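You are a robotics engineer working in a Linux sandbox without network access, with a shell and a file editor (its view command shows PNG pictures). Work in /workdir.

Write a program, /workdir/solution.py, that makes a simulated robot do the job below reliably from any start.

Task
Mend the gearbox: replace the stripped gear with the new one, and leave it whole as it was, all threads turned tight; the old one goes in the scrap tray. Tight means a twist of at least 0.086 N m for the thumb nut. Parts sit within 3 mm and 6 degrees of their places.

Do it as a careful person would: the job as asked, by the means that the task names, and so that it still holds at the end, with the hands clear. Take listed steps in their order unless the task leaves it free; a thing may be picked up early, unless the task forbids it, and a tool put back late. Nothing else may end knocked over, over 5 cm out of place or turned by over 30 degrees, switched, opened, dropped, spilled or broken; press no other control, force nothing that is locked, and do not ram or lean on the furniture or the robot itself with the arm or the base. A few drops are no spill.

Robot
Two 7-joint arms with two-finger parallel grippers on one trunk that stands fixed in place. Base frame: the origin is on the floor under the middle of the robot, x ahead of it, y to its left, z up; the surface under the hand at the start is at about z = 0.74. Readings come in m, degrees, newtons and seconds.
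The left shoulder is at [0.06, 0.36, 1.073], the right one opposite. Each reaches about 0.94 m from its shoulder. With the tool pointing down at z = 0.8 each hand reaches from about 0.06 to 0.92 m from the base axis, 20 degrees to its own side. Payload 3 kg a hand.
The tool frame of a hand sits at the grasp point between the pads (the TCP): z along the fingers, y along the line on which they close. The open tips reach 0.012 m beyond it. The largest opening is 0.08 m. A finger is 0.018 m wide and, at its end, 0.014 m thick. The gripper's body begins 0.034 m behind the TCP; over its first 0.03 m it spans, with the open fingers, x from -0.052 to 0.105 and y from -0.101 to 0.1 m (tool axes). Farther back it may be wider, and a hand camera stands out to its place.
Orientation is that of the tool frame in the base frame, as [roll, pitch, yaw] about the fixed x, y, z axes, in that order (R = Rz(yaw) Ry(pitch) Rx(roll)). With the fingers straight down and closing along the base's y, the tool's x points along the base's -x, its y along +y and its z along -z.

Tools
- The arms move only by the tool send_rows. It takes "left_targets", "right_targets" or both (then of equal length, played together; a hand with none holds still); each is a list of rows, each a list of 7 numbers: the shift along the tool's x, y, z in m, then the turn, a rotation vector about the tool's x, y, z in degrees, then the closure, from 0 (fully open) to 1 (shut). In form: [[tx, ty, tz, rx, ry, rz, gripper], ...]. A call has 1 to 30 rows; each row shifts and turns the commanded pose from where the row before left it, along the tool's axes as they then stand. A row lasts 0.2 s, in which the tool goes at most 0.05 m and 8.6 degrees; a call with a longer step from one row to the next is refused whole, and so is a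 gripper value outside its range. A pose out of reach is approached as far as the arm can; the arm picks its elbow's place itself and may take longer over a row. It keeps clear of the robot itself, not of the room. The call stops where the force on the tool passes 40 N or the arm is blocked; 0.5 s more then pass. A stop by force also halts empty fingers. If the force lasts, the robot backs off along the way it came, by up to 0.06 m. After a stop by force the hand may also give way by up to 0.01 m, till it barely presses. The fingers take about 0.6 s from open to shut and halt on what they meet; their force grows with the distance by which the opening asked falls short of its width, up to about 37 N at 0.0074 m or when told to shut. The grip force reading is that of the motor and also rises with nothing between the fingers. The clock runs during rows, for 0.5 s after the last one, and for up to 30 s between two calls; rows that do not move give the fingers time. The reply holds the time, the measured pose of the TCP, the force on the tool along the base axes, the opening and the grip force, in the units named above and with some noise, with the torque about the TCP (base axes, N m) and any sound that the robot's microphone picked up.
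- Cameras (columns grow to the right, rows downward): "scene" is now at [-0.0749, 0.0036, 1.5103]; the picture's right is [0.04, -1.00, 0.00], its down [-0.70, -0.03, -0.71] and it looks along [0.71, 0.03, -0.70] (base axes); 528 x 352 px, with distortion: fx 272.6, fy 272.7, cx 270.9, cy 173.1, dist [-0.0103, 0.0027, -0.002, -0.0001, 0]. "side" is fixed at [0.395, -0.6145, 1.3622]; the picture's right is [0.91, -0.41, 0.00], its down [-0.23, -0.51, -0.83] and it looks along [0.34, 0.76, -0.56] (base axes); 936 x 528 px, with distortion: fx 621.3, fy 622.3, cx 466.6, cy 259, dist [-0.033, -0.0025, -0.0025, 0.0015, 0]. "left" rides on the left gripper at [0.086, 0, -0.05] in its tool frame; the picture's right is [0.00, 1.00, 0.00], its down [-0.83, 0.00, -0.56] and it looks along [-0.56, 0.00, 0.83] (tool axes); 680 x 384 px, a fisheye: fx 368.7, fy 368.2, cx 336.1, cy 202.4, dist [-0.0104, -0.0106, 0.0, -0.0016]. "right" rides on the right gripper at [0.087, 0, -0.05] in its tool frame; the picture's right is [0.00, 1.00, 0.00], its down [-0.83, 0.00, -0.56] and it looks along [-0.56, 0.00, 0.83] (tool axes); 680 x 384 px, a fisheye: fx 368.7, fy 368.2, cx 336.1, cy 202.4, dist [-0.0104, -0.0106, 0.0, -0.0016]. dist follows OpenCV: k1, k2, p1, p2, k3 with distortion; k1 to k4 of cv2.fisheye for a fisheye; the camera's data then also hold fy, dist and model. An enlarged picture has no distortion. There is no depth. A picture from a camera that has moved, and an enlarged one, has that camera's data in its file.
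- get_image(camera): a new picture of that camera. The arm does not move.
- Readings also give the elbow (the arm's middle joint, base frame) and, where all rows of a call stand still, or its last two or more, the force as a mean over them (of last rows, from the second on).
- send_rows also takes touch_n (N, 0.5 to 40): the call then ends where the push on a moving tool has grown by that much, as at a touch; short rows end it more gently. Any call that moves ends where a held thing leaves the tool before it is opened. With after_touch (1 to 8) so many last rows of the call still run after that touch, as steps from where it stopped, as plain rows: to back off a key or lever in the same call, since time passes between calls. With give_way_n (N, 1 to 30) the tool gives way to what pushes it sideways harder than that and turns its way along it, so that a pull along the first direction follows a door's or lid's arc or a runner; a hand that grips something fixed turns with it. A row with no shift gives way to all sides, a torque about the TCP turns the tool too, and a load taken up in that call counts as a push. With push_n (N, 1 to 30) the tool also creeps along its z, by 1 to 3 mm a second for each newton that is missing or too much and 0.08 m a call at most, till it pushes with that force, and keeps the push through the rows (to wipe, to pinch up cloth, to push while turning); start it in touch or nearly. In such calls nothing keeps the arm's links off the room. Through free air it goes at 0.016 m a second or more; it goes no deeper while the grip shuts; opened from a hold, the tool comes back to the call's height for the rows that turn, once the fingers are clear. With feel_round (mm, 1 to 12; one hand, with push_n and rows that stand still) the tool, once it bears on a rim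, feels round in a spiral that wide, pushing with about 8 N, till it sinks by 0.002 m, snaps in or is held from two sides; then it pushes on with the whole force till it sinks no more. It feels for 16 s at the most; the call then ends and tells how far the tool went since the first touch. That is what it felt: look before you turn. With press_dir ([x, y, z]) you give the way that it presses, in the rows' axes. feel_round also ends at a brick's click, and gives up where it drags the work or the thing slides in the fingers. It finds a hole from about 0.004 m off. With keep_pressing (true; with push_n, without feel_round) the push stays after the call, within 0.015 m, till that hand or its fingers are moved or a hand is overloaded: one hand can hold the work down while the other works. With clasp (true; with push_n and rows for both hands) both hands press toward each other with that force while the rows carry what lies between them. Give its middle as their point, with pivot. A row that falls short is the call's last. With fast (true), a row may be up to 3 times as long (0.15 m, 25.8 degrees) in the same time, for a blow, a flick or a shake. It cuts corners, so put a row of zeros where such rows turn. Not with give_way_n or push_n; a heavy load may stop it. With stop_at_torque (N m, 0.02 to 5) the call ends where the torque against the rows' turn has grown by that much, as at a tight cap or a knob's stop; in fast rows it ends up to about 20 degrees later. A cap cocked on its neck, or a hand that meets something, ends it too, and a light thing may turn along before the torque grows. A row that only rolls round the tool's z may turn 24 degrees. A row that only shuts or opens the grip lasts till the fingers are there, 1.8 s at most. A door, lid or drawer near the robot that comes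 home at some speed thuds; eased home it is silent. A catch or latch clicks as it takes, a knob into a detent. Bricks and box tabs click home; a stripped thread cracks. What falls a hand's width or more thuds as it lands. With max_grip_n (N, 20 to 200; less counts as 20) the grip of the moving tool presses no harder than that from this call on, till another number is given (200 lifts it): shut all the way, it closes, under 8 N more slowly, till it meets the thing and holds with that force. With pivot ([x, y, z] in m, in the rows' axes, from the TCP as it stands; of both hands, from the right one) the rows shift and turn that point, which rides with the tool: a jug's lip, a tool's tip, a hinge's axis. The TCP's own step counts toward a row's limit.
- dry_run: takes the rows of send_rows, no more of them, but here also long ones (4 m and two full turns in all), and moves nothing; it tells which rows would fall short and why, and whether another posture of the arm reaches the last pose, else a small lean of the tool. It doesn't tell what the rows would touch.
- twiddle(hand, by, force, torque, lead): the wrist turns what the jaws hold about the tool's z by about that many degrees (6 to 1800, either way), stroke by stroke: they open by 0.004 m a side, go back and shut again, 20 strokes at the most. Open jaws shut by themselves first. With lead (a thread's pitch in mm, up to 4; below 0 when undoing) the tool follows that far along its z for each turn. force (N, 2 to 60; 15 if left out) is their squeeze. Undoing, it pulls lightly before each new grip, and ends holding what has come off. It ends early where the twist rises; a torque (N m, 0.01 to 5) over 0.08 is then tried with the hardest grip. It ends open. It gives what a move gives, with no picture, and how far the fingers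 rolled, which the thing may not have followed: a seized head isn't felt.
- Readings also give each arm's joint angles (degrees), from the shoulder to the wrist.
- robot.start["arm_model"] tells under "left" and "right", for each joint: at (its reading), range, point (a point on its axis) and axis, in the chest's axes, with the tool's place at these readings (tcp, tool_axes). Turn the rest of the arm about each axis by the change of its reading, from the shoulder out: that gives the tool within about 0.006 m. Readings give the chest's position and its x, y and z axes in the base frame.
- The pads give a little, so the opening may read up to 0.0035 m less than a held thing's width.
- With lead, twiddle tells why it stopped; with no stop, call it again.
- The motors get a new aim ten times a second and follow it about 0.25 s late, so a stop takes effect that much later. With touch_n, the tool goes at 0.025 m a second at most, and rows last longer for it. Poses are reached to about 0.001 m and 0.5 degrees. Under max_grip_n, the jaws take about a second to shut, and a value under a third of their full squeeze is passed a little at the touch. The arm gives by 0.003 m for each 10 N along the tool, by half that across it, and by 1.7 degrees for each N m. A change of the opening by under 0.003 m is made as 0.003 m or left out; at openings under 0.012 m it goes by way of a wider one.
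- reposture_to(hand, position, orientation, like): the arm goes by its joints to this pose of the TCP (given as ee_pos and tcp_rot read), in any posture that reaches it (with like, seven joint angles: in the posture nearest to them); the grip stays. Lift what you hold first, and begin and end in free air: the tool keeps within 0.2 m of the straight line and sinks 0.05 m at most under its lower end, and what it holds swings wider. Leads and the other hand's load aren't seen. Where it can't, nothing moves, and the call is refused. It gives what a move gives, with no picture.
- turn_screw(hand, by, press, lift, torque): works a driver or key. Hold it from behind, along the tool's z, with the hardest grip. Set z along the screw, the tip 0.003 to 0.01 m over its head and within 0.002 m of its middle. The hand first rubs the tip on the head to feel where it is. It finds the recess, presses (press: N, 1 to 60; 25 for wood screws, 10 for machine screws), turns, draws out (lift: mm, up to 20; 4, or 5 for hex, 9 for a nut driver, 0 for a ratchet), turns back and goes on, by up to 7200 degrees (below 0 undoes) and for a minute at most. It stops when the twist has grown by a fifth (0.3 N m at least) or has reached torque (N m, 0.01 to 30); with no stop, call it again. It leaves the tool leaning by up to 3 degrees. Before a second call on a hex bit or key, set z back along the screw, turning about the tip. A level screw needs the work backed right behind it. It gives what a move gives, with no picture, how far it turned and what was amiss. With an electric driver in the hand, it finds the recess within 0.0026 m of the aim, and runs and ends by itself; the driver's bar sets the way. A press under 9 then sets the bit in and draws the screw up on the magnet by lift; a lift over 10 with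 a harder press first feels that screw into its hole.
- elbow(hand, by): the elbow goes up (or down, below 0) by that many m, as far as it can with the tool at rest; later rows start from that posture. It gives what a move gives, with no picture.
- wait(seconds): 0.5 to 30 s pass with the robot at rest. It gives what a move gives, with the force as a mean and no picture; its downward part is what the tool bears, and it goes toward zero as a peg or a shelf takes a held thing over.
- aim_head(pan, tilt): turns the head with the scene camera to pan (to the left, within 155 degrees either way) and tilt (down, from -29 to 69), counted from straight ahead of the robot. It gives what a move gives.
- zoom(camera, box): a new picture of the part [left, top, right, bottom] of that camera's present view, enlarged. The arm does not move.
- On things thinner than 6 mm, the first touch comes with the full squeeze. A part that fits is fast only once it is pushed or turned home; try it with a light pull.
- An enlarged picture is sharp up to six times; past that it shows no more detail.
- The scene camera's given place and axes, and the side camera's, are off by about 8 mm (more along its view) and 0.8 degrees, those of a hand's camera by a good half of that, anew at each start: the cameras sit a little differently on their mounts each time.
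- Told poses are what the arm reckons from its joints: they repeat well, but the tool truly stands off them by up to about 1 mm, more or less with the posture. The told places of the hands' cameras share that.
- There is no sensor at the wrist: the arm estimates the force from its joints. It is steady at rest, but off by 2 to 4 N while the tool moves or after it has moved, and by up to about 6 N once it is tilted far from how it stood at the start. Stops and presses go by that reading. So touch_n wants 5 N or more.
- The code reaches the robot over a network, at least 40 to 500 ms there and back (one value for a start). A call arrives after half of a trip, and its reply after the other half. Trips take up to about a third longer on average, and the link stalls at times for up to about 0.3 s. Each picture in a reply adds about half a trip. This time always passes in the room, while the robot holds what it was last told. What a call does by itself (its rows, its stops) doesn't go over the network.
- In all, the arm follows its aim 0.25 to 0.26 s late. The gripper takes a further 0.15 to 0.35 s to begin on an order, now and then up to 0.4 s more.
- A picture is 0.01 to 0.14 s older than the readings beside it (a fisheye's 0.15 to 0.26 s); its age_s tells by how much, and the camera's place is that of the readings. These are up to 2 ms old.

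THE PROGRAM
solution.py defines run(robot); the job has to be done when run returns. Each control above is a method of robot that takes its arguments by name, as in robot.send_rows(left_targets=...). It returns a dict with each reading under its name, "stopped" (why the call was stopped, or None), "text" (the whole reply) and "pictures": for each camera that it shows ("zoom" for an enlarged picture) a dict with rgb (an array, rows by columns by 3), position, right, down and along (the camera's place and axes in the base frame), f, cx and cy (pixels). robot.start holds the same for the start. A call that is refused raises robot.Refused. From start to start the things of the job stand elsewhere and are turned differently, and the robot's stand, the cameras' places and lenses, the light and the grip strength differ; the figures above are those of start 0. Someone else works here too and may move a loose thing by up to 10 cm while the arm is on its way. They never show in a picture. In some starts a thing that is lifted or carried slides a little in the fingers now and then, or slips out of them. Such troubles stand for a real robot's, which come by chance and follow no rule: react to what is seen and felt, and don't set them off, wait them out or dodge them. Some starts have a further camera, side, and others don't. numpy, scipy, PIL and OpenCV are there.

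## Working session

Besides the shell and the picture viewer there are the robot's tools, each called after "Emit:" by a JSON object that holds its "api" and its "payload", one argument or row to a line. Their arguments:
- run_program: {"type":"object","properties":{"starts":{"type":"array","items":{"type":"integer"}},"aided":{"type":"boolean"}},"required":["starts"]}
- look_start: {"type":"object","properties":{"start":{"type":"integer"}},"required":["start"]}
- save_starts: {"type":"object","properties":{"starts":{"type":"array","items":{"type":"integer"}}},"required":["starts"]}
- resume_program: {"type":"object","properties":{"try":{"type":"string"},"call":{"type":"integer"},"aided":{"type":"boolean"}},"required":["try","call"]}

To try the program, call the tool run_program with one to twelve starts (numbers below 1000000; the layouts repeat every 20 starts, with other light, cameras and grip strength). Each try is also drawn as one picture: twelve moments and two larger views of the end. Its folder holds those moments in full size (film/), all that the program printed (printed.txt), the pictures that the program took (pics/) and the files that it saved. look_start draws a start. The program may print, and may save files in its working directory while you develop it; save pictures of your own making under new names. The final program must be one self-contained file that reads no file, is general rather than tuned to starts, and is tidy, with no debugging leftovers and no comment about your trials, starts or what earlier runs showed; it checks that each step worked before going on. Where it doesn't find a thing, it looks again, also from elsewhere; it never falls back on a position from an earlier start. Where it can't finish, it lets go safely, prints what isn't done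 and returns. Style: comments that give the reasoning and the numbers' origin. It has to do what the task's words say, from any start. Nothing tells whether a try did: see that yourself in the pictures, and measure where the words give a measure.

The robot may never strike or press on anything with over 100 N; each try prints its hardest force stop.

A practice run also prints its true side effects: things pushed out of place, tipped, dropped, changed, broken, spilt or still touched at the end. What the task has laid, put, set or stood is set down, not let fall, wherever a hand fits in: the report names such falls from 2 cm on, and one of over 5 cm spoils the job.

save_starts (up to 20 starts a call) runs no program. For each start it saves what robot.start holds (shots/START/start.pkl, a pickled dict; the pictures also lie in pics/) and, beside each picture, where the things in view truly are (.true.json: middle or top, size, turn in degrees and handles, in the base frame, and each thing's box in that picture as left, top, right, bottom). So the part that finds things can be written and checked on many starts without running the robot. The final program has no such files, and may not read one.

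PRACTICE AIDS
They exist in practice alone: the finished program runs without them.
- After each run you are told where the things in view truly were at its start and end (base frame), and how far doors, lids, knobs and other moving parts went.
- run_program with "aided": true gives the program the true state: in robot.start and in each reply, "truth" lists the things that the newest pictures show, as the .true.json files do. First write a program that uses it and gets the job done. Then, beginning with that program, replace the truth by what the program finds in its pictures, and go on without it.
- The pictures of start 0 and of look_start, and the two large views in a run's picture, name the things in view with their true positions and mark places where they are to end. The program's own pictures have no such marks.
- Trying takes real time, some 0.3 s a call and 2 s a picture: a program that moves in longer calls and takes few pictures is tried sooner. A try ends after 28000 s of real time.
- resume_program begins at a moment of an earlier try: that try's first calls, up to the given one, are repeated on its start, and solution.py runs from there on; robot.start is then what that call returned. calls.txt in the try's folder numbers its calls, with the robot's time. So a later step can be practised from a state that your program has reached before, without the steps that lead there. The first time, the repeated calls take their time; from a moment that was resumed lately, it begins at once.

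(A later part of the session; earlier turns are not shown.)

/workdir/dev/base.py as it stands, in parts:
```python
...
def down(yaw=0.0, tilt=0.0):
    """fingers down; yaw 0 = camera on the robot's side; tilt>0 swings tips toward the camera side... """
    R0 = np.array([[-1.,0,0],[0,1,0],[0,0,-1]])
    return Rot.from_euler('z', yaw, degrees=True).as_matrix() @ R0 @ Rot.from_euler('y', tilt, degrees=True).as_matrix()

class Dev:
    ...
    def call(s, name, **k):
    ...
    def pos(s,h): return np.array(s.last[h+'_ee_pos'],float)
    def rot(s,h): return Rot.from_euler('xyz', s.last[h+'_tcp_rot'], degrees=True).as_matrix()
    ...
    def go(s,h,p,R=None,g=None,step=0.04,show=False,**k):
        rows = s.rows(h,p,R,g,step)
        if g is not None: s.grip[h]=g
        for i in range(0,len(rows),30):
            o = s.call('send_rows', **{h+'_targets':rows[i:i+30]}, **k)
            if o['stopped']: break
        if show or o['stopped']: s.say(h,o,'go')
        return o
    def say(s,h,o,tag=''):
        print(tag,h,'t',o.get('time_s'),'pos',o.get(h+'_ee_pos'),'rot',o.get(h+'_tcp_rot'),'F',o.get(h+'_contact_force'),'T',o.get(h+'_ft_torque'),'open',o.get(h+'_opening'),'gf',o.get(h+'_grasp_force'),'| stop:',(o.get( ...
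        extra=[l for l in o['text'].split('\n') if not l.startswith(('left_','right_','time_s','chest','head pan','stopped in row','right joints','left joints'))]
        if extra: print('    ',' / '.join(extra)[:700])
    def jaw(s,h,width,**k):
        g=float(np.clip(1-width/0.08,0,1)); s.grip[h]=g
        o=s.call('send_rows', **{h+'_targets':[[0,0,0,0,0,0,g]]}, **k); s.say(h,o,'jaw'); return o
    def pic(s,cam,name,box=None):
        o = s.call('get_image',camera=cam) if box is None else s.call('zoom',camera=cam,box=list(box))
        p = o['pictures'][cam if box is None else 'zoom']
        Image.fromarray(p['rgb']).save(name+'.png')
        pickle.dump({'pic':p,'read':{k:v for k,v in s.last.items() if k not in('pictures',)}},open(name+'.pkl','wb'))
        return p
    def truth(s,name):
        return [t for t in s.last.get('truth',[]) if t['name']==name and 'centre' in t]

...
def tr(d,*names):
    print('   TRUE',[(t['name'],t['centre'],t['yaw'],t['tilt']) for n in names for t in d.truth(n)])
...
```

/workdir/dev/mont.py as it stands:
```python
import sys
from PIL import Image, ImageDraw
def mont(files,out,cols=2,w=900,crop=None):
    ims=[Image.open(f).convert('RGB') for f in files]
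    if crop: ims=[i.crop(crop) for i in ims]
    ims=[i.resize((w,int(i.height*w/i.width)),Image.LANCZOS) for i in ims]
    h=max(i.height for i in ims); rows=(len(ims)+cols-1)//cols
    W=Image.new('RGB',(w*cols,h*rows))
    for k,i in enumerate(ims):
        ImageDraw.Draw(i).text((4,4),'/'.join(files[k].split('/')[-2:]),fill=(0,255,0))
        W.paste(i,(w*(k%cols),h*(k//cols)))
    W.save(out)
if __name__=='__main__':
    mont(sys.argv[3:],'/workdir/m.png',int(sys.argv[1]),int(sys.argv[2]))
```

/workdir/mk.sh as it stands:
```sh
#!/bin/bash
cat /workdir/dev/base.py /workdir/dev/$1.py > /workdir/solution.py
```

```bash
cd /workdir; python3 - <<'E'
import pickle,numpy as np
np.set_printoptions(precision=4,suppress=True,linewidth=200)
for f in ['002_start0/a_r3','002_start0/a_r3z','002_start0/a_box','007_start0/sp_b','007_start0/e0']:
    d=pickle.load(open(f'runs/{f}.pkl','rb'))
    print(f,{k:(v if k!='rgb' else v.shape) for k,v in d['pic'].items()}, d['read']['right_ee_pos'], d['read']['right_tcp_rot'])
d=pickle.load(open(f'runs/002_start0/a_r3z.pkl','rb')); print(d['read']['text'])
for s in range(20):
    st=pickle.load(open(f'shots/{s}/start.pkl','rb'))
    from scipy.spatial.transform import Rotation as Rot
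    out=[]
    for h in ('left','right'):
        p=st['pictures'][h]; R=Rot.from_euler('xyz',st[h+'_tcp_rot'],degrees=True).as_matrix()
        out+= [R.T@(p['position']-st[h+'_ee_pos']), R.T@p['along'], p['f'],p['cx'],p['cy']]
    if s<6: print(s,*out, st['pictures']['scene']['f'], st['pictures']['left']['rgb'].shape)
E
```

```text
002_start0/a_r3 {'position': array([0.6052, 0.0043, 0.9399]), 'right': array([-0.0022,  1.    ,  0.0034]), 'down': array([ 0.8259, -0.0002,  0.5639]), 'along': array([ 0.5639,  0.0042, -0.8259]), 'f': 368.7, 'cx': 336.1, 'cy': 202.4, 'fy': 368.2, 'dist': array([-0.0104, -0.0106,  0.    , -0.0016]), 'model': 'fisheye', 'age_s': 0.233, 'rgb': (384, 680, 3)} [0.6919, 0.0049, 0.8905] [179.8, 0.2, -179.9]
002_start0/a_r3z {'position': array([0.6052, 0.0043, 0.94  ]), 'right': array([-0.0022,  1.    ,  0.0035]), 'down': array([ 0.8259, -0.0003,  0.5639]), 'along': array([ 0.5639,  0.0042, -0.8258]), 'f': 641.7, 'cx': 330.6, 'cy': 356.4, 'age_s': 0.249, 'rgb': (680, 680, 3)} [0.6919, 0.0049, 0.8905] [179.8, 0.2, -179.9]
002_start0/a_box {'position': array([-0.0749,  0.0036,  1.5103]), 'right': array([ 0.0399, -0.9992,  0.    ]), 'down': array([-0.7011, -0.028 , -0.7125]), 'along': array([ 0.7119,  0.0284, -0.7017]), 'f': 1931.1, 'cx': 199.4, 'cy': 234.0, 'age_s': 0.026, 'rgb': (354, 528, 3)} [0.4503, -0.2999, 1.0995] [180.0, 0.0, -180.0]
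007_start0/sp_b {'position': array([ 0.6918, -0.1035,  0.9401]), 'right': array([-1.    , -0.0027, -0.    ]), 'down': array([-0.0022,  0.8254,  0.5645]), 'along': array([-0.0015,  0.5645, -0.8255]), 'f': 1383.7, 'cx': 340.1, 'cy': -81.1, 'age_s': 0.239, 'rgb': (680, 680, 3)} [0.6915, -0.0167, 0.8906] [-180.0, 0.1, -89.9]
007_start0/e0 {'position': array([0.6057, 0.0041, 0.9789]), 'right': array([-0.0012,  1.    , -0.0037]), 'down': array([0.827 , 0.003 , 0.5622]), 'along': array([ 0.5622, -0.0023, -0.827 ]), 'f': 1043.9, 'cx': 340.4, 'cy': 444.8, 'age_s': 0.249, 'rgb': (680, 680, 3)} [0.6931, 0.0027, 0.9287] [-179.7, 0.0, 179.7]
1.74 times; it has an f, cx and cy of its own
0 [ 0.0869  0.0001 -0.0494] [-0.5615  0.0016  0.8275] 368.7 336.1 202.4 [ 0.087   0.0001 -0.0499] [-0.5622  0.001   0.8271] 368.7 336.1 202.4 272.6 (384, 680, 3)
1 [ 0.0869  0.0004 -0.0492] [-0.5636  0.0015  0.826 ] 368.7 336.1 202.4 [ 0.0865 -0.     -0.0502] [-0.5637  0.0016  0.826 ] 368.7 336.1 202.4 238.1 (384, 680, 3)
2 [ 0.0853  0.0001 -0.0494] [-0.5615  0.0009  0.8275] 368.7 336.1 202.4 [ 0.0856 -0.0001 -0.0501] [-0.5623  0.0017  0.827 ] 368.7 336.1 202.4 252.5 (384, 680, 3)
3 [ 0.0857 -0.0006 -0.0494] [-0.563  -0.0013  0.8265] 368.7 336.1 202.4 [ 0.0863 -0.0002 -0.05  ] [-0.5634 -0.0011  0.8262] 368.7 336.1 202.4 279.3 (384, 680, 3)
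4 [ 0.0863  0.0008 -0.0496] [-0.5626  0.0006  0.8267] 368.7 336.1 202.4 [ 0.0861  0.0003 -0.0498] [-0.5627  0.      0.8267] 368.7 336.1 202.4 210.8 (384, 680, 3)
5 [ 0.0875 -0.0008 -0.0488] [-0.562   0.0011  0.8271] 368.7 336.1 202.4 [ 0.0866  0.0001 -0.05  ] [-0.5613  0.001   0.8276] 368.7 336.1 202.4 227.1 (384, 680, 3)
```

```bash
cd /workdir; cat >> dev/base.py <<'E'

def proj(pic,P):
    P=np.atleast_2d(P)-pic['position']; c=np.stack([P@pic['right'],P@pic['down'],P@pic['along']],1)
    if pic.get('model')=='fisheye':
        r=np.hypot(c[:,0],c[:,1]); th=np.arctan2(r,c[:,2]); k=pic['dist']
        td=th*(1+k[0]*th**2+k[1]*th**4+k[2]*th**6+k[3]*th**8); xy=c[:,:2]*(td/np.maximum(r,1e-9))[:,None]
    else: xy=c[:,:2]/c[:,2:]
    return xy*pic['f']+[pic['cx'],pic['cy']]
def handcam(d,h):
    p0=d.r.start['pictures'][h]; R0=Rot.from_euler('xyz',d.r.start[h+'_tcp_rot'],degrees=True).as_matrix()
    M=d.rot(h)@R0.T; q=dict(p0)
    q['position']=d.pos(h)+M@(p0['position']-np.array(d.r.start[h+'_ee_pos']))
    for k in('right','down','along'): q[k]=M@p0[k]
    return q
def boxat(uv,half,W=680,H=384):
    u=np.clip(uv[0],half,W-half); v=np.clip(uv[1],half,H-half)
    return [int(u-half),int(v-half),int(u+half),int(v+half)]
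E
cat > dev/e10.py <<'E'
def run(robot):
    d=Dev(robot)
    c=np.array(d.truth('gearbox cover')[0]['centre']); h='left' if c[1]>0.02 else 'right'; o_='right' if h=='left' else 'left'
    sg=1 if h=='right' else -1
    d.go('left',[0.35,0.45,1.05],down()); d.go('right',[0.35,-0.45,1.05],down())
    d.call('aim_head',pan=0,tilt=48)
    p=d.pic('scene','s0'); uv=proj(p,[[0.6,0,0.74]])[0]; w=p['f']*0.42
    d.pic('scene','s1',[int(uv[0]-w),int(uv[1]-w*2/3),int(uv[0]+w),int(uv[1]+w*2/3)])
    for k,(dx,z,yaw,tilt) in enumerate([(0,0.94,-60,0),(-0.03,1.02,0,0),(0,0.93,0,0),(0,0.93,90,0),(0,0.93,180,0),(0.04,1.0,180,20),(0,0.93,240,0)]):
        R=down(sg*yaw,tilt)
        d.go(h,[c[0]+dx,c[1],z],R); d.call('wait',seconds=0.5)
        uv=proj(handcam(d,h),[[c[0],c[1],0.852]])[0]
        d.pic(h,'c%d'%k,boxat(uv,180))
        if tilt or z>1: d.pic(h,'v%d'%k)
    nut=[c[0],c[1]-sg*0.053]
    d.go(h,[*nut,0.90],down(sg*90),g=0.5)
    p=d.last; uv=proj(d.call('get_image',camera='scene')['pictures']['scene'],[[*nut,0.95]])[0]; d.pic('scene','h0',[int(uv[0]-45),int(uv[1]-30),int(uv[0]+45),int(uv[1]+30)])
    d.go(h,[*nut,0.8595],step=0.01,show=True)
    g=1-0.026/0.08
    o=d.call('send_rows',**{h+'_targets':[[0,0,0,0,0,0,1.0]]+[[0,0,0,0,0,-10,1.0]]*9},max_grip_n=30); d.say(h,o,'undo'); tr(d,'thumb nut')
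    mode=int(round(c[0]*100+c[1]*1000))
    print('mode',mode)
    if h=='right':
        o=d.call('send_rows',**{h+'_targets':[[0,0,0,0,0,20,1.0]]*7},max_grip_n=20,stop_at_torque=0.08); d.say(h,o,'redo'); tr(d,'thumb nut')
        o=d.call('wait',seconds=1); d.say(h,o,'wait')
        d.jaw(h,0.028)
        o=d.call('wait',seconds=1); d.say(h,o,'wait')
    for t in (0.09,0.12,0.12,0.16,0.22,0.3,0.5):
        o=d.call('twiddle',hand=h,by=150,force=15,lead=0.8,torque=t); d.say(h,o,'tw%s'%t); tr(d,'thumb nut')
E
./mk.sh e10
```

```text
(no output)
```

Emit:
{"api": "run_program", "payload": {
  "starts": [1,5,9,13],
  "aided": true
}}

```text
start 1: the program ran to its end; ended at 147 s after 44 calls; force stops 0; side effects: none; picture: runs/011_start1/film.png
truly, at the start (base frame, m): new gear middle [0.526, 0.13, 0.754], turned 110.0 degrees; gearbox cover middle [0.592, -0.096, 0.829], turned -90.0 degrees; thumb nut middle [0.592, -0.043, 0.852], turned -90.0 degrees; thumb nut middle [0.592, -0.149, 0.852], turned -90.0 degrees; scrap tray top [0.627, -0.258, 0.744], turned 92.0 degrees; inner ring middle [0.58, -0.406, 0.753], turned -90.0 degrees; model jerry can middle [0.559, 0.394, 0.772], turned -90.0 degrees; scrap tray middle [0.627, -0.258, 0.751], turned -88.0 degrees; rear rim half middle [0.58, -0.499, 0.773], turned -90.0 degrees; spot lamp middle [0.492, 0.39, 0.765], turned -90.0 degrees; cooler lid middle [0.637, 0.415, 0.755], turned -90.0 degrees; crawler tyre middle [0.71, -0.451, 0.76], turned -90.0 degrees; model jerry can middle [0.559, 0.462, 0.772], turned -90.0 degrees; model fire extinguisher middle [0.719, 0.425, 0.772], turned -90.0 degrees; spot lamp middle [0.492, 0.44, 0.765], turned -90.0 degrees; spot lamp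 middle [0.492, 0.49, 0.765], turned -90.0 degrees
truly, at the end (base frame, m): new gear middle [0.526, 0.13, 0.754], turned 110.0 degrees; gearbox cover middle [0.592, -0.096, 0.829], turned -90.0 degrees; thumb nut middle [0.592, -0.043, 0.852], turned -90.0 degrees; thumb nut middle [0.592, -0.149, 0.852], turned -128.0 degrees; scrap tray top [0.627, -0.258, 0.744], turned 92.0 degrees; scrap tray middle [0.627, -0.258, 0.751], turned -88.0 degrees; gearbox leaflet middle [0.871, -0.157, 0.873], turned -96.0 degrees; inner ring middle [0.58, -0.406, 0.753], turned -90.0 degrees; spot lamp middle [0.492, 0.44, 0.765], turned -90.0 degrees; spot lamp middle [0.492, 0.49, 0.765], turned -90.0 degrees; spot lamp middle [0.492, 0.39, 0.765], turned -90.0 degrees; crawler tyre middle [0.71, -0.451, 0.76], turned -90.0 degrees; model jerry can middle [0.559, 0.462, 0.772], turned -90.0 degrees; model jerry can middle [0.559, 0.394, 0.772], turned -90.0 degrees; model jerry can middle [0.559, 0.53, 0.772], turned -90.0 degrees; rear rim half middle [0.58, -0.499, 0.773], turned -90.0 degrees
5, 0.35, -0.05] open 0.029 gf 0.0 | stop: the twist at the wrist rose to the torque asked for
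     fingers rolled: 1.0 / strokes: 2 / stopped: the twist at the wrist rose to the torque asked for
   TRUE [('thumb nut', [0.592, -0.043, 0.852], -90.0, 0), ('thumb nut', [0.592, -0.149, 0.852], -125.0, 0)]
tw0.12 right t 75.4 pos [0.5911, -0.1494, 0.859] rot [179.9, 0.0, -124.8] F [0.8, 1.3, -0.5] T [-0.13, 0.23, -0.04] open 0.029 gf 0.0 | stop: the twist at the wrist rose to the torque asked for
     fingers rolled: 0.0 / strokes: 2 / stopped: the twist at the wrist rose to the torque asked for
   TRUE [('thumb nut', [0.592, -0.043, 0.852], -90.0, 0), ('thumb nut', [0.592, -0.149, 0.852], -125.0, 0)]
tw0.12 right t 87.4 pos [0.5912, -0.1493, 0.859] rot [179.9, 0.0, -125.5] F [1.2, -1.1, -1.6] T [-0.05, 0.03, -0.14] open 0.0293 gf 0.1 | stop: the twist at the wrist rose to the torque asked for
     fingers rolled: 0.0 / strokes: 2 / stopped: the twist at the wrist rose to the torque asked for
   TRUE [('thumb nut', [0.592, -0.043, 0.852], -90.0, 0), ('thumb nut', [0.592, -0.149, 0.852], -125.0, 0)]
tw0.16 right t 99.4 pos [0.5914, -0.149, 0.859] rot [179.9, 0.0, -125.8] F [1.8, -1.1, 0.0] T [0.23, 0.05, -0.22] open 0.0293 gf 0.1 | stop: the twist at the wrist rose to the torque asked for
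     fingers rolled: 1.0 / strokes: 2 / stopped: the twist at the wrist rose to the torque asked for
   TRUE [('thumb nut', [0.592, -0.043, 0.852], -90.0, 0), ('thumb nut', [0.592, -0.149, 0.852], -125.0, 0)]
tw0.22 right t 110.8 pos [0.5918, -0.1485, 0.8589] rot [179.9, 0.2, -127.3] F [-0.6, -1.5, 2.6] T [0.11, 0.16, -0.04] open 0.029 gf 0.0 | stop: the twist at the wrist rose to the torque asked for
     fingers rolled: 1.0 / strokes: 2 / stopped: the twist at the wrist rose to the torque asked for
   TRUE [('thumb nut', [0.592, -0.043, 0.852], -90.0, 0), ('thumb nut', [0.592, -0.149, 0.852], -126.0, 0)]
tw0.3 right t 120.1 pos [0.592, -0.1482, 0.8588] rot [-180.0, -0.3, 82.4] F [0.2, 0.2, 0.4] T [-0.03, -0.06, 0.07] open 0.0293 gf 0.0 | stop: 
     fingers rolled: 150.0 / strokes: 2
   TRUE [('thumb nut', [0.592, -0.043, 0.852], -90.0, 0), ('thumb nut', [0.592, -0.149, 0.852], -127.0, 0)]
tw0.5 right t 146.5 pos [0.5919, -0.1483, 0.8594] rot [179.9, -0.6, 172.5] F [0.4, 1.3, 1.2] T [-0.12, 0.11, -0.12] open 0.031 gf 0.1 | stop: 
     fingers rolled: 150.0 / strokes: 3
   TRUE [('thumb nut', [0.592, -0.043, 0.852], -90.0, 0), ('thumb nut', [0.592, -0.149, 0.852], -128.0, 0)]

start 5: the program ran to its end; ended at 143 s after 40 calls; force stops 0; side effects: none; picture: runs/011_start5/film.png
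truly, at the start (base frame, m): new gear middle [0.666, 0.059, 0.754], turned 112.0 degrees; gearbox cover middle [0.592, 0.054, 0.829], turned -90.0 degrees; thumb nut middle [0.592, 0.107, 0.852], turned -90.0 degrees; thumb nut middle [0.592, 0.001, 0.852], turned -90.0 degrees; scrap tray top [0.621, -0.103, 0.744], turned 19.0 degrees; inner ring middle [0.58, -0.256, 0.753], turned -90.0 degrees; scrap tray middle [0.621, -0.103, 0.751], turned -161.0 degrees; gearbox leaflet middle [0.821, 0.143, 0.873], turned -93.0 degrees; rear rim half middle [0.58, -0.349, 0.773], turned -90.0 degrees; crawler tyre middle [0.71, -0.301, 0.76], turned -90.0 degrees
truly, at the end (base frame, m): new gear middle [0.666, 0.059, 0.754], turned 112.0 degrees; gearbox cover middle [0.592, 0.054, 0.829], turned -90.0 degrees; thumb nut middle [0.592, 0.107, 0.852], turned -122.0 degrees; thumb nut middle [0.592, 0.001, 0.852], turned -90.0 degrees; scrap tray top [0.621, -0.103, 0.744], turned 19.0 degrees; gearbox leaflet middle [0.821, 0.143, 0.873], turned -93.0 degrees; scrap tray middle [0.621, -0.103, 0.751], turned -161.0 degrees; inner ring middle [0.58, -0.256, 0.753], turned -90.0 degrees; rear rim half middle [0.58, -0.349, 0.773], turned -90.0 degrees; crawler tyre middle [0.71, -0.301, 0.76], turned -90.0 degrees; model jerry can middle [0.559, 0.544, 0.772], turned -90.0 degrees
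] F [0.6, 0.4, -0.8] T [-0.01, 0.05, 0.06] open 0.0291 gf 0.0 | stop: the twist at the wrist rose to the torque asked for
     fingers rolled: 86.0 / strokes: 3 / stopped: the twist at the wrist rose to the torque asked for
   TRUE [('thumb nut', [0.592, 0.107, 0.852], -100.0, 0), ('thumb nut', [0.592, 0.001, 0.852], -90.0, 0)]
tw0.12 left t 70.3 pos [0.5918, 0.1071, 0.8588] rot [-179.9, 0.1, 71.9] F [0.6, 0.2, -0.6] T [-0.01, 0.19, -0.01] open 0.0291 gf 0.1 | stop: the twist at the wrist rose to the torque asked for
     fingers rolled: 2.0 / strokes: 2 / stopped: the twist at the wrist rose to the torque asked for
   TRUE [('thumb nut', [0.592, 0.107, 0.852], -108.0, 0), ('thumb nut', [0.592, 0.001, 0.852], -90.0, 0)]
tw0.12 left t 82.7 pos [0.5918, 0.1073, 0.8588] rot [-179.8, 0.1, 71.2] F [0.0, 0.5, 0.1] T [-0.14, 0.07, -0.11] open 0.0291 gf 0.0 | stop: the twist at the wrist rose to the torque asked for
     fingers rolled: 2.0 / strokes: 2 / stopped: the twist at the wrist rose to the torque asked for
   TRUE [('thumb nut', [0.592, 0.107, 0.852], -109.0, 0), ('thumb nut', [0.592, 0.001, 0.852], -90.0, 0)]
tw0.16 left t 94.8 pos [0.5919, 0.1073, 0.8587] rot [-179.9, 0.1, 68.4] F [0.4, -0.6, -1.3] T [0.09, 0.17, 0.06] open 0.0291 gf 0.0 | stop: the twist at the wrist rose to the torque asked for
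     fingers rolled: 1.0 / strokes: 2 / stopped: the twist at the wrist rose to the torque asked for
   TRUE [('thumb nut', [0.592, 0.107, 0.852], -112.0, 0), ('thumb nut', [0.592, 0.001, 0.852], -90.0, 0)]
tw0.22 left t 106.8 pos [0.5921, 0.1076, 0.8586] rot [180.0, 0.1, 59.9] F [0.2, 0.6, -1.4] T [-0.15, 0.05, -0.11] open 0.0291 gf 0.0 | stop: the twist at the wrist rose to the torque asked for
     fingers rolled: 2.0 / strokes: 2 / stopped: the twist at the wrist rose to the torque asked for
   TRUE [('thumb nut', [0.592, 0.107, 0.852], -119.0, 0), ('thumb nut', [0.592, 0.001, 0.852], -90.0, 0)]
tw0.3 left t 124.9 pos [0.5926, 0.1076, 0.8593] rot [-179.9, -0.1, 29.4] F [-0.6, 0.0, -0.4] T [-0.06, 0.06, 0.07] open 0.0291 gf 0.0 | stop: 
     fingers rolled: 150.0 / strokes: 3
   TRUE [('thumb nut', [0.592, 0.107, 0.852], -120.0, 0), ('thumb nut', [0.592, 0.001, 0.852], -90.0, 0)]
tw0.5 left t 143.2 pos [0.5927, 0.1078, 0.859] rot [179.9, 0.1, -0.6] F [0.5, 0.9, -0.8] T [-0.07, 0.06, 0.1] open 0.031 gf 0.1 | stop: 
     fingers rolled: 150.0 / strokes: 3
   TRUE [('thumb nut', [0.592, 0.107, 0.852], -122.0, 0), ('thumb nut', [0.592, 0.001, 0.852], -90.0, 0)]

start 9: the program ran to its end; ended at 142 s after 40 calls; force stops 0; side effects: none; picture: runs/011_start9/film.png
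truly, at the start (base frame, m): new gear middle [0.587, 0.106, 0.754], turned 62.0 degrees; gearbox cover middle [0.742, 0.104, 0.829], turned -90.0 degrees; thumb nut middle [0.742, 0.157, 0.852], turned -90.0 degrees; thumb nut middle [0.742, 0.051, 0.852], turned -90.0 degrees; scrap tray top [0.688, -0.076, 0.744], turned 99.0 degrees; scrap tray middle [0.688, -0.076, 0.751], turned -81.0 degrees; inner ring middle [0.73, -0.206, 0.753], turned -90.0 degrees; rear rim half middle [0.73, -0.299, 0.773], turned -90.0 degrees; crawler tyre middle [0.86, -0.251, 0.76], turned -90.0 degrees; gearbox leaflet middle [0.95, 0.089, 0.873], turned -93.0 degrees
truly, at the end (base frame, m): new gear middle [0.587, 0.106, 0.754], turned 62.0 degrees; gearbox cover middle [0.742, 0.104, 0.829], turned -90.0 degrees; thumb nut middle [0.742, 0.157, 0.852], turned -125.0 degrees; thumb nut middle [0.742, 0.051, 0.852], turned -90.0 degrees; scrap tray top [0.688, -0.076, 0.744], turned 99.0 degrees; gearbox leaflet middle [0.95, 0.089, 0.873], turned -93.0 degrees; scrap tray middle [0.688, -0.076, 0.751], turned -81.0 degrees; inner ring middle [0.73, -0.206, 0.753], turned -90.0 degrees; crawler tyre middle [0.86, -0.251, 0.76], turned -90.0 degrees; model jerry can middle [0.709, 0.594, 0.772], turned -90.0 degrees
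1, -0.2, 0.7] T [-0.15, -0.01, 0.09] open 0.0291 gf 0.1 | stop: the twist at the wrist rose to the torque asked for
     fingers rolled: 86.0 / strokes: 3 / stopped: the twist at the wrist rose to the torque asked for
   TRUE [('thumb nut', [0.742, 0.157, 0.852], -101.0, 0), ('thumb nut', [0.742, 0.051, 0.852], -90.0, 0)]
tw0.12 left t 71.0 pos [0.7418, 0.157, 0.8585] rot [180.0, -0.2, 79.2] F [0.0, -0.9, 0.9] T [0.12, 0.07, 0.06] open 0.0291 gf 0.1 | stop: the twist at the wrist rose to the torque asked for
     fingers rolled: 2.0 / strokes: 2 / stopped: the twist at the wrist rose to the torque asked for
   TRUE [('thumb nut', [0.742, 0.157, 0.852], -101.0, 0), ('thumb nut', [0.742, 0.051, 0.852], -90.0, 0)]
tw0.12 left t 82.7 pos [0.7418, 0.1571, 0.8585] rot [-180.0, -0.2, 78.1] F [1.7, -0.5, -0.2] T [-0.05, 0.27, 0.02] open 0.0291 gf 0.0 | stop: the twist at the wrist rose to the torque asked for
     fingers rolled: 2.0 / strokes: 2 / stopped: the twist at the wrist rose to the torque asked for
   TRUE [('thumb nut', [0.742, 0.157, 0.852], -102.0, 0), ('thumb nut', [0.742, 0.051, 0.852], -90.0, 0)]
tw0.16 left t 94.7 pos [0.7419, 0.1572, 0.8585] rot [180.0, -0.1, 71.5] F [0.2, 0.1, 0.8] T [0.05, 0.0, 0.01] open 0.0291 gf 0.1 | stop: the twist at the wrist rose to the torque asked for
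     fingers rolled: 2.0 / strokes: 2 / stopped: the twist at the wrist rose to the torque asked for
   TRUE [('thumb nut', [0.742, 0.157, 0.852], -108.0, 0), ('thumb nut', [0.742, 0.051, 0.852], -90.0, 0)]
tw0.22 left t 106.8 pos [0.7419, 0.1571, 0.8585] rot [-180.0, -0.2, 58.8] F [0.8, -0.3, -0.1] T [-0.13, 0.03, -0.06] open 0.0291 gf 0.2 | stop: the twist at the wrist rose to the torque asked for
     fingers rolled: 2.0 / strokes: 2 / stopped: the twist at the wrist rose to the torque asked for
   TRUE [('thumb nut', [0.742, 0.157, 0.852], -122.0, 0), ('thumb nut', [0.742, 0.051, 0.852], -90.0, 0)]
tw0.3 left t 124.5 pos [0.7418, 0.157, 0.8586] rot [-179.9, -0.2, 28.5] F [-0.9, -1.1, -0.3] T [0.17, -0.02, -0.11] open 0.0294 gf 0.0 | stop: 
     fingers rolled: 150.0 / strokes: 3
   TRUE [('thumb nut', [0.742, 0.157, 0.852], -125.0, 0), ('thumb nut', [0.742, 0.051, 0.852], -90.0, 0)]
tw0.5 left t 141.6 pos [0.7421, 0.1569, 0.8592] rot [-179.9, 0.1, -1.3] F [0.7, -0.7, -0.7] T [0.03, -0.03, -0.09] open 0.0309 gf 0.1 | stop: 
     fingers rolled: 150.0 / strokes: 2
   TRUE [('thumb nut', [0.742, 0.157, 0.852], -125.0, 0), ('thumb nut', [0.742, 0.051, 0.852], -90.0, 0)]

start 13: the program ran to its end; ended at 140 s after 44 calls; force stops 0; side effects: gb cover is still touched; picture: runs/011_start13/film.png
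truly, at the start (base frame, m): new gear middle [0.743, -0.018, 0.754], turned 64.0 degrees; gearbox cover middle [0.642, 0.004, 0.829], turned -90.0 degrees; thumb nut middle [0.642, 0.057, 0.852], turned -90.0 degrees; thumb nut middle [0.642, -0.049, 0.852], turned -90.0 degrees; scrap tray top [0.514, -0.091, 0.744], turned 91.0 degrees; inner ring middle [0.63, -0.306, 0.753], turned -90.0 degrees; crawler tyre middle [0.76, -0.351, 0.76], turned -90.0 degrees; rear rim half middle [0.63, -0.399, 0.773], turned -90.0 degrees; scrap tray middle [0.514, -0.091, 0.751], turned -89.0 degrees; front rim half middle [0.76, -0.491, 0.75], turned -90.0 degrees; spot lamp middle [0.542, 0.49, 0.765], turned -90.0 degrees; model jerry can middle [0.609, 0.494, 0.772], turned -90.0 degrees
truly, at the end (base frame, m): new gear middle [0.743, -0.018, 0.754], turned 64.0 degrees; gearbox cover middle [0.642, 0.004, 0.829], turned -90.0 degrees; thumb nut middle [0.642, 0.057, 0.852], turned -90.0 degrees; thumb nut middle [0.642, -0.049, 0.852], turned -143.0 degrees; scrap tray top [0.514, -0.091, 0.744], turned 91.0 degrees; scrap tray middle [0.514, -0.091, 0.751], turned -89.0 degrees; inner ring middle [0.63, -0.306, 0.753], turned -90.0 degrees; gearbox leaflet middle [0.92, 0.052, 0.873], turned -81.0 degrees; crawler tyre middle [0.76, -0.351, 0.76], turned -90.0 degrees; spot lamp middle [0.542, 0.49, 0.765], turned -90.0 degrees; spot lamp middle [0.542, 0.54, 0.765], turned -90.0 degrees; rear rim half middle [0.63, -0.399, 0.773], turned -90.0 degrees; spot lamp middle [0.542, 0.59, 0.765], turned -90.0 degrees; model jerry can middle [0.609, 0.494, 0.772], turned -90.0 degrees; model jerry can middle [0.609, 0.562, 0.772], turned -90.0 degrees; model jerry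 can middle [0.609, 0.63, 0.772], turned -90.0 degrees
.01, -0.04] open 0.0292 gf 0.1 | stop: the twist at the wrist rose to the torque asked for
     fingers rolled: 42.0 / strokes: 2 / stopped: the twist at the wrist rose to the torque asked for
   TRUE [('thumb nut', [0.642, 0.057, 0.852], -90.0, 0), ('thumb nut', [0.642, -0.049, 0.852], -107.0, 0)]
tw0.12 right t 76.5 pos [0.6421, -0.0488, 0.8584] rot [-180.0, 0.6, -66.9] F [-0.3, 3.7, -0.4] T [-0.5, -0.05, 0.02] open 0.0292 gf 0.1 | stop: the twist at the wrist rose to the torque asked for
     fingers rolled: 2.0 / strokes: 2 / stopped: the twist at the wrist rose to the torque asked for
   TRUE [('thumb nut', [0.642, 0.057, 0.852], -90.0, 0), ('thumb nut', [0.642, -0.049, 0.852], -112.0, 0)]
tw0.12 right t 88.2 pos [0.642, -0.0485, 0.8584] rot [-180.0, 0.7, -68.7] F [-3.1, 2.0, 0.5] T [-0.3, -0.42, 0.13] open 0.0292 gf 0.1 | stop: the twist at the wrist rose to the torque asked for
     fingers rolled: 1.0 / strokes: 2 / stopped: the twist at the wrist rose to the torque asked for
   TRUE [('thumb nut', [0.642, 0.057, 0.852], -90.0, 0), ('thumb nut', [0.642, -0.049, 0.852], -114.0, 0)]
tw0.16 right t 100.0 pos [0.6422, -0.0491, 0.8584] rot [-180.0, 0.7, -72.2] F [-2.7, 1.0, 0.1] T [-0.19, -0.4, 0.02] open 0.0292 gf 0.1 | stop: the twist at the wrist rose to the torque asked for
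     fingers rolled: 2.0 / strokes: 2 / stopped: the twist at the wrist rose to the torque asked for
   TRUE [('thumb nut', [0.642, 0.057, 0.852], -90.0, 0), ('thumb nut', [0.642, -0.049, 0.852], -117.0, 0)]
tw0.22 right t 112.2 pos [0.6422, -0.0501, 0.8584] rot [-180.0, 0.7, -80.2] F [-3.1, 2.6, -1.4] T [-0.29, -0.44, -0.03] open 0.0292 gf 0.1 | stop: the twist at the wrist rose to the torque asked for
     fingers rolled: 2.0 / strokes: 2 / stopped: the twist at the wrist rose to the torque asked for
   TRUE [('thumb nut', [0.642, 0.057, 0.852], -90.0, 0), ('thumb nut', [0.642, -0.049, 0.852], -122.0, 0)]
tw0.3 right t 123.1 pos [0.6416, -0.0486, 0.8582] rot [179.7, -0.6, 129.9] F [-1.3, 2.2, -0.5] T [-0.21, -0.2, 0.06] open 0.0292 gf 0.0 | stop: 
     fingers rolled: 150.0 / strokes: 2
   TRUE [('thumb nut', [0.642, 0.057, 0.852], -90.0, 0), ('thumb nut', [0.642, -0.049, 0.852], -142.0, 0)]
tw0.5 right t 140.0 pos [0.6421, -0.0496, 0.8585] rot [180.0, -0.9, 99.8] F [-1.6, 3.0, -0.3] T [-0.3, -0.22, 0.01] open 0.0294 gf 0.1 | stop: 
     fingers rolled: 150.0 / strokes: 2
   TRUE [('thumb nut', [0.642, 0.057, 0.852], -90.0, 0), ('thumb nut', [0.642, -0.049, 0.852], -143.0, 0)]
```

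```bash
cd /workdir/runs; ls; for r in 011* 012*; do echo $r; cut -c1-250 $r/printed.txt | sed "s/('thumb nut', //g"; done
```

```text
002_start0
003_start0
004_start0
005_start0
006_start0
007_start0
008_start0
009_start0
010_start0
011_start1
011_start13
011_start5
011_start9
011_start1
go right t 41.0 pos [0.5926, -0.1495, 0.8584] rot [179.8, 0.0, -89.8] F [1.8, -4.0, 0.9] T [0.56, 0.06, -0.08] open 0.04 gf 0.1 | stop: 
undo right t 44.4 pos [0.593, -0.1485, 0.8597] rot [180.0, -0.2, 0.2] F [5.0, 4.5, 2.5] T [0.04, 0.12, -0.01] open 0.018 gf 27.6 | stop: 
   TRUE [[0.592, -0.043, 0.852], -90.0, 0), [0.592, -0.149, 0.852], 0.0, 0)]
mode -37
redo right t 46.5 pos [0.5911, -0.1494, 0.859] rot [179.9, -0.1, -124.1] F [2.6, 4.7, 0.7] T [-0.43, 0.19, -0.09] open 0.0183 gf 16.4 | stop: stopped in row 7 (right hand): the torque grew by the amount
   TRUE [[0.592, -0.043, 0.852], -90.0, 0), [0.592, -0.149, 0.852], -124.0, 0)]
wait right t 48.0 pos [0.5912, -0.1494, 0.859] rot [179.8, -0.1, -124.0] F [2.1, 2.7, 1.2] T [-0.38, 0.17, -0.09] open 0.018 gf 20.9 | stop: 
jaw right t 49.0 pos [0.5911, -0.1494, 0.8589] rot [179.8, -0.1, -124.0] F [2.0, 2.6, 0.4] T [-0.39, 0.14, -0.04] open 0.0282 gf 0.0 | stop: 
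wait right t 50.6 pos [0.5911, -0.1494, 0.859] rot [179.8, -0.1, -124.0] F [2.1, 2.6, 0.6] T [-0.39, 0.14, -0.05] open 0.0282 gf 0.1 | stop: 
tw0.09 right t 63.5 pos [0.5911, -0.1495, 0.8589] rot [180.0, -0.1, -124.8] F [2.9, 0.6, -0.1] T [-0.05, 0.35, -0.05] open 0.029 gf 0.0 | stop: the twist at the wrist rose to the torque asked for
     fingers rolled: 1.0 / strokes: 2 / stopped: the twist at the wrist rose to the torque asked for
   TRUE [[0.592, -0.043, 0.852], -90.0, 0), [0.592, -0.149, 0.852], -125.0, 0)]
tw0.12 right t 75.4 pos [0.5911, -0.1494, 0.859] rot [179.9, 0.0, -124.8] F [0.8, 1.3, -0.5] T [-0.13, 0.23, -0.04] open 0.029 gf 0.0 | stop: the twist at the wrist rose to the torque asked for
     fingers rolled: 0.0 / strokes: 2 / stopped: the twist at the wrist rose to the torque asked for
   TRUE [[0.592, -0.043, 0.852], -90.0, 0), [0.592, -0.149, 0.852], -125.0, 0)]
tw0.12 right t 87.4 pos [0.5912, -0.1493, 0.859] rot [179.9, 0.0, -125.5] F [1.2, -1.1, -1.6] T [-0.05, 0.03, -0.14] open 0.0293 gf 0.1 | stop: the twist at the wrist rose to the torque asked for
     fingers rolled: 0.0 / strokes: 2 / stopped: the twist at the wrist rose to the torque asked for
   TRUE [[0.592, -0.043, 0.852], -90.0, 0), [0.592, -0.149, 0.852], -125.0, 0)]
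tw0.16 right t 99.4 pos [0.5914, -0.149, 0.859] rot [179.9, 0.0, -125.8] F [1.8, -1.1, 0.0] T [0.23, 0.05, -0.22] open 0.0293 gf 0.1 | stop: the twist at the wrist rose to the torque asked for
     fingers rolled: 1.0 / strokes: 2 / stopped: the twist at the wrist rose to the torque asked for
   TRUE [[0.592, -0.043, 0.852], -90.0, 0), [0.592, -0.149, 0.852], -125.0, 0)]
tw0.22 right t 110.8 pos [0.5918, -0.1485, 0.8589] rot [179.9, 0.2, -127.3] F [-0.6, -1.5, 2.6] T [0.11, 0.16, -0.04] open 0.029 gf 0.0 | stop: the twist at the wrist rose to the torque asked for
     fingers rolled: 1.0 / strokes: 2 / stopped: the twist at the wrist rose to the torque asked for
   TRUE [[0.592, -0.043, 0.852], -90.0, 0), [0.592, -0.149, 0.852], -126.0, 0)]
tw0.3 right t 120.1 pos [0.592, -0.1482, 0.8588] rot [-180.0, -0.3, 82.4] F [0.2, 0.2, 0.4] T [-0.03, -0.06, 0.07] open 0.0293 gf 0.0 | stop: 
     fingers rolled: 150.0 / strokes: 2
   TRUE [[0.592, -0.043, 0.852], -90.0, 0), [0.592, -0.149, 0.852], -127.0, 0)]
tw0.5 right t 146.5 pos [0.5919, -0.1483, 0.8594] rot [179.9, -0.6, 172.5] F [0.4, 1.3, 1.2] T [-0.12, 0.11, -0.12] open 0.031 gf 0.1 | stop: 
     fingers rolled: 150.0 / strokes: 3
   TRUE [[0.592, -0.043, 0.852], -90.0, 0), [0.592, -0.149, 0.852], -128.0, 0)]
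011_start13
go right t 41.2 pos [0.6427, -0.0489, 0.8587] rot [179.9, 0.2, -89.9] F [-2.2, 1.7, -0.1] T [-0.22, -0.27, -0.01] open 0.0399 gf 0.0 | stop: 
undo right t 44.2 pos [0.642, -0.0487, 0.8587] rot [179.9, 0.1, -0.1] F [-5.0, 0.4, -1.9] T [-0.22, -0.27, 0.02] open 0.0178 gf 32.7 | stop: 
   TRUE [[0.642, 0.057, 0.852], -90.0, 0), [0.642, -0.049, 0.852], 0.0, 0)]
mode 68
redo right t 45.5 pos [0.642, -0.0487, 0.8586] rot [180.0, 0.3, -41.5] F [-3.5, 3.1, -1.1] T [-0.21, -0.39, 0.05] open 0.0181 gf 20.5 | stop: stopped in row 3 (right hand): the torque grew by the amount
   TRUE [[0.642, 0.057, 0.852], -90.0, 0), [0.642, -0.049, 0.852], -42.0, 0)]
wait right t 47.0 pos [0.642, -0.0487, 0.8586] rot [180.0, 0.3, -41.6] F [-3.7, 1.3, 0.0] T [-0.16, -0.42, 0.05] open 0.0181 gf 20.2 | stop: 
jaw right t 48.2 pos [0.642, -0.0488, 0.8586] rot [180.0, 0.3, -41.6] F [-2.3, 3.0, -1.3] T [-0.19, -0.39, 0.03] open 0.0281 gf 0.1 | stop: 
wait right t 49.8 pos [0.642, -0.0488, 0.8586] rot [180.0, 0.3, -41.6] F [-2.2, 3.1, -1.4] T [-0.19, -0.39, 0.04] open 0.0281 gf 0.1 | stop: 
tw0.09 right t 64.5 pos [0.6421, -0.0489, 0.8584] rot [-180.0, 0.7, -64.0] F [1.6, 0.8, -0.2] T [-0.13, 0.01, -0.04] open 0.0292 gf 0.1 | stop: the twist at the wrist rose to the torque asked for
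     fingers rolled: 42.0 / strokes: 2 / stopped: the twist at the wrist rose to the torque asked for
   TRUE [[0.642, 0.057, 0.852], -90.0, 0), [0.642, -0.049, 0.852], -107.0, 0)]
tw0.12 right t 76.5 pos [0.6421, -0.0488, 0.8584] rot [-180.0, 0.6, -66.9] F [-0.3, 3.7, -0.4] T [-0.5, -0.05, 0.02] open 0.0292 gf 0.1 | stop: the twist at the wrist rose to the torque asked for
     fingers rolled: 2.0 / strokes: 2 / stopped: the twist at the wrist rose to the torque asked for
   TRUE [[0.642, 0.057, 0.852], -90.0, 0), [0.642, -0.049, 0.852], -112.0, 0)]
tw0.12 right t 88.2 pos [0.642, -0.0485, 0.8584] rot [-180.0, 0.7, -68.7] F [-3.1, 2.0, 0.5] T [-0.3, -0.42, 0.13] open 0.0292 gf 0.1 | stop: the twist at the wrist rose to the torque asked for
     fingers rolled: 1.0 / strokes: 2 / stopped: the twist at the wrist rose to the torque asked for
   TRUE [[0.642, 0.057, 0.852], -90.0, 0), [0.642, -0.049, 0.852], -114.0, 0)]
tw0.16 right t 100.0 pos [0.6422, -0.0491, 0.8584] rot [-180.0, 0.7, -72.2] F [-2.7, 1.0, 0.1] T [-0.19, -0.4, 0.02] open 0.0292 gf 0.1 | stop: the twist at the wrist rose to the torque asked for
     fingers rolled: 2.0 / strokes: 2 / stopped: the twist at the wrist rose to the torque asked for
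   TRUE [[0.642, 0.057, 0.852], -90.0, 0), [0.642, -0.049, 0.852], -117.0, 0)]
tw0.22 right t 112.2 pos [0.6422, -0.0501, 0.8584] rot [-180.0, 0.7, -80.2] F [-3.1, 2.6, -1.4] T [-0.29, -0.44, -0.03] open 0.0292 gf 0.1 | stop: the twist at the wrist rose to the torque asked for
     fingers rolled: 2.0 / strokes: 2 / stopped: the twist at the wrist rose to the torque asked for
   TRUE [[0.642, 0.057, 0.852], -90.0, 0), [0.642, -0.049, 0.852], -122.0, 0)]
tw0.3 right t 123.1 pos [0.6416, -0.0486, 0.8582] rot [179.7, -0.6, 129.9] F [-1.3, 2.2, -0.5] T [-0.21, -0.2, 0.06] open 0.0292 gf 0.0 | stop: 
     fingers rolled: 150.0 / strokes: 2
   TRUE [[0.642, 0.057, 0.852], -90.0, 0), [0.642, -0.049, 0.852], -142.0, 0)]
tw0.5 right t 140.0 pos [0.6421, -0.0496, 0.8585] rot [180.0, -0.9, 99.8] F [-1.6, 3.0, -0.3] T [-0.3, -0.22, 0.01] open 0.0294 gf 0.1 | stop: 
     fingers rolled: 150.0 / strokes: 2
   TRUE [[0.642, 0.057, 0.852], -90.0, 0), [0.642, -0.049, 0.852], -143.0, 0)]
011_start5
go left t 40.5 pos [0.5924, 0.1064, 0.8588] rot [179.9, 0.1, 90.0] F [0.8, 0.6, -0.5] T [-0.03, 0.14, 0.01] open 0.04 gf 0.1 | stop: 
undo left t 44.1 pos [0.5923, 0.107, 0.859] rot [-180.0, 0.1, -179.9] F [0.1, 3.2, -1.2] T [0.0, 0.09, 0.02] open 0.018 gf 27.8 | stop: 
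   TRUE [[0.592, 0.107, 0.852], 0.0, 0), [0.592, 0.001, 0.852], -90.0, 0)]
mode 113
tw0.09 left t 58.1 pos [0.5917, 0.1072, 0.8588] rot [-179.9, 0.1, 79.6] F [0.6, 0.4, -0.8] T [-0.01, 0.05, 0.06] open 0.0291 gf 0.0 | stop: the twist at the wrist rose to the torque asked for
     fingers rolled: 86.0 / strokes: 3 / stopped: the twist at the wrist rose to the torque asked for
   TRUE [[0.592, 0.107, 0.852], -100.0, 0), [0.592, 0.001, 0.852], -90.0, 0)]
tw0.12 left t 70.3 pos [0.5918, 0.1071, 0.8588] rot [-179.9, 0.1, 71.9] F [0.6, 0.2, -0.6] T [-0.01, 0.19, -0.01] open 0.0291 gf 0.1 | stop: the twist at the wrist rose to the torque asked for
     fingers rolled: 2.0 / strokes: 2 / stopped: the twist at the wrist rose to the torque asked for
   TRUE [[0.592, 0.107, 0.852], -108.0, 0), [0.592, 0.001, 0.852], -90.0, 0)]
tw0.12 left t 82.7 pos [0.5918, 0.1073, 0.8588] rot [-179.8, 0.1, 71.2] F [0.0, 0.5, 0.1] T [-0.14, 0.07, -0.11] open 0.0291 gf 0.0 | stop: the twist at the wrist rose to the torque asked for
     fingers rolled: 2.0 / strokes: 2 / stopped: the twist at the wrist rose to the torque asked for
   TRUE [[0.592, 0.107, 0.852], -109.0, 0), [0.592, 0.001, 0.852], -90.0, 0)]
tw0.16 left t 94.8 pos [0.5919, 0.1073, 0.8587] rot [-179.9, 0.1, 68.4] F [0.4, -0.6, -1.3] T [0.09, 0.17, 0.06] open 0.0291 gf 0.0 | stop: the twist at the wrist rose to the torque asked for
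     fingers rolled: 1.0 / strokes: 2 / stopped: the twist at the wrist rose to the torque asked for
   TRUE [[0.592, 0.107, 0.852], -112.0, 0), [0.592, 0.001, 0.852], -90.0, 0)]
tw0.22 left t 106.8 pos [0.5921, 0.1076, 0.8586] rot [180.0, 0.1, 59.9] F [0.2, 0.6, -1.4] T [-0.15, 0.05, -0.11] open 0.0291 gf 0.0 | stop: the twist at the wrist rose to the torque asked for
     fingers rolled: 2.0 / strokes: 2 / stopped: the twist at the wrist rose to the torque asked for
   TRUE [[0.592, 0.107, 0.852], -119.0, 0), [0.592, 0.001, 0.852], -90.0, 0)]
tw0.3 left t 124.9 pos [0.5926, 0.1076, 0.8593] rot [-179.9, -0.1, 29.4] F [-0.6, 0.0, -0.4] T [-0.06, 0.06, 0.07] open 0.0291 gf 0.0 | stop: 
     fingers rolled: 150.0 / strokes: 3
   TRUE [[0.592, 0.107, 0.852], -120.0, 0), [0.592, 0.001, 0.852], -90.0, 0)]
tw0.5 left t 143.2 pos [0.5927, 0.1078, 0.859] rot [179.9, 0.1, -0.6] F [0.5, 0.9, -0.8] T [-0.07, 0.06, 0.1] open 0.031 gf 0.1 | stop: 
     fingers rolled: 150.0 / strokes: 3
   TRUE [[0.592, 0.107, 0.852], -122.0, 0), [0.592, 0.001, 0.852], -90.0, 0)]
011_start9
go left t 41.9 pos [0.7419, 0.157, 0.8588] rot [-179.8, 0.1, 89.9] F [-0.5, 0.2, 1.4] T [-0.01, -0.03, 0.02] open 0.0399 gf 0.0 | stop: 
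undo left t 45.3 pos [0.7418, 0.1571, 0.8588] rot [-179.9, -0.1, -179.9] F [0.0, -1.4, -0.2] T [0.1, -0.09, 0.03] open 0.018 gf 24.1 | stop: 
   TRUE [[0.742, 0.157, 0.852], 0.0, 0), [0.742, 0.051, 0.852], -90.0, 0)]
mode 178
tw0.09 left t 59.2 pos [0.7418, 0.157, 0.8586] rot [180.0, -0.2, 79.6] F [0.1, -0.2, 0.7] T [-0.15, -0.01, 0.09] open 0.0291 gf 0.1 | stop: the twist at the wrist rose to the torque asked for
     fingers rolled: 86.0 / strokes: 3 / stopped: the twist at the wrist rose to the torque asked for
   TRUE [[0.742, 0.157, 0.852], -101.0, 0), [0.742, 0.051, 0.852], -90.0, 0)]
tw0.12 left t 71.0 pos [0.7418, 0.157, 0.8585] rot [180.0, -0.2, 79.2] F [0.0, -0.9, 0.9] T [0.12, 0.07, 0.06] open 0.0291 gf 0.1 | stop: the twist at the wrist rose to the torque asked for
     fingers rolled: 2.0 / strokes: 2 / stopped: the twist at the wrist rose to the torque asked for
   TRUE [[0.742, 0.157, 0.852], -101.0, 0), [0.742, 0.051, 0.852], -90.0, 0)]
tw0.12 left t 82.7 pos [0.7418, 0.1571, 0.8585] rot [-180.0, -0.2, 78.1] F [1.7, -0.5, -0.2] T [-0.05, 0.27, 0.02] open 0.0291 gf 0.0 | stop: the twist at the wrist rose to the torque asked for
     fingers rolled: 2.0 / strokes: 2 / stopped: the twist at the wrist rose to the torque asked for
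   TRUE [[0.742, 0.157, 0.852], -102.0, 0), [0.742, 0.051, 0.852], -90.0, 0)]
tw0.16 left t 94.7 pos [0.7419, 0.1572, 0.8585] rot [180.0, -0.1, 71.5] F [0.2, 0.1, 0.8] T [0.05, 0.0, 0.01] open 0.0291 gf 0.1 | stop: the twist at the wrist rose to the torque asked for
     fingers rolled: 2.0 / strokes: 2 / stopped: the twist at the wrist rose to the torque asked for
   TRUE [[0.742, 0.157, 0.852], -108.0, 0), [0.742, 0.051, 0.852], -90.0, 0)]
tw0.22 left t 106.8 pos [0.7419, 0.1571, 0.8585] rot [-180.0, -0.2, 58.8] F [0.8, -0.3, -0.1] T [-0.13, 0.03, -0.06] open 0.0291 gf 0.2 | stop: the twist at the wrist rose to the torque asked for
     fingers rolled: 2.0 / strokes: 2 / stopped: the twist at the wrist rose to the torque asked for
   TRUE [[0.742, 0.157, 0.852], -122.0, 0), [0.742, 0.051, 0.852], -90.0, 0)]
tw0.3 left t 124.5 pos [0.7418, 0.157, 0.8586] rot [-179.9, -0.2, 28.5] F [-0.9, -1.1, -0.3] T [0.17, -0.02, -0.11] open 0.0294 gf 0.0 | stop: 
     fingers rolled: 150.0 / strokes: 3
   TRUE [[0.742, 0.157, 0.852], -125.0, 0), [0.742, 0.051, 0.852], -90.0, 0)]
tw0.5 left t 141.6 pos [0.7421, 0.1569, 0.8592] rot [-179.9, 0.1, -1.3] F [0.7, -0.7, -0.7] T [0.03, -0.03, -0.09] open 0.0309 gf 0.1 | stop: 
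     fingers rolled: 150.0 / strokes: 2
   TRUE [[0.742, 0.157, 0.852], -125.0, 0), [0.742, 0.051, 0.852], -90.0, 0)]
012*cut: '012*/printed.txt': No such file or directory
```

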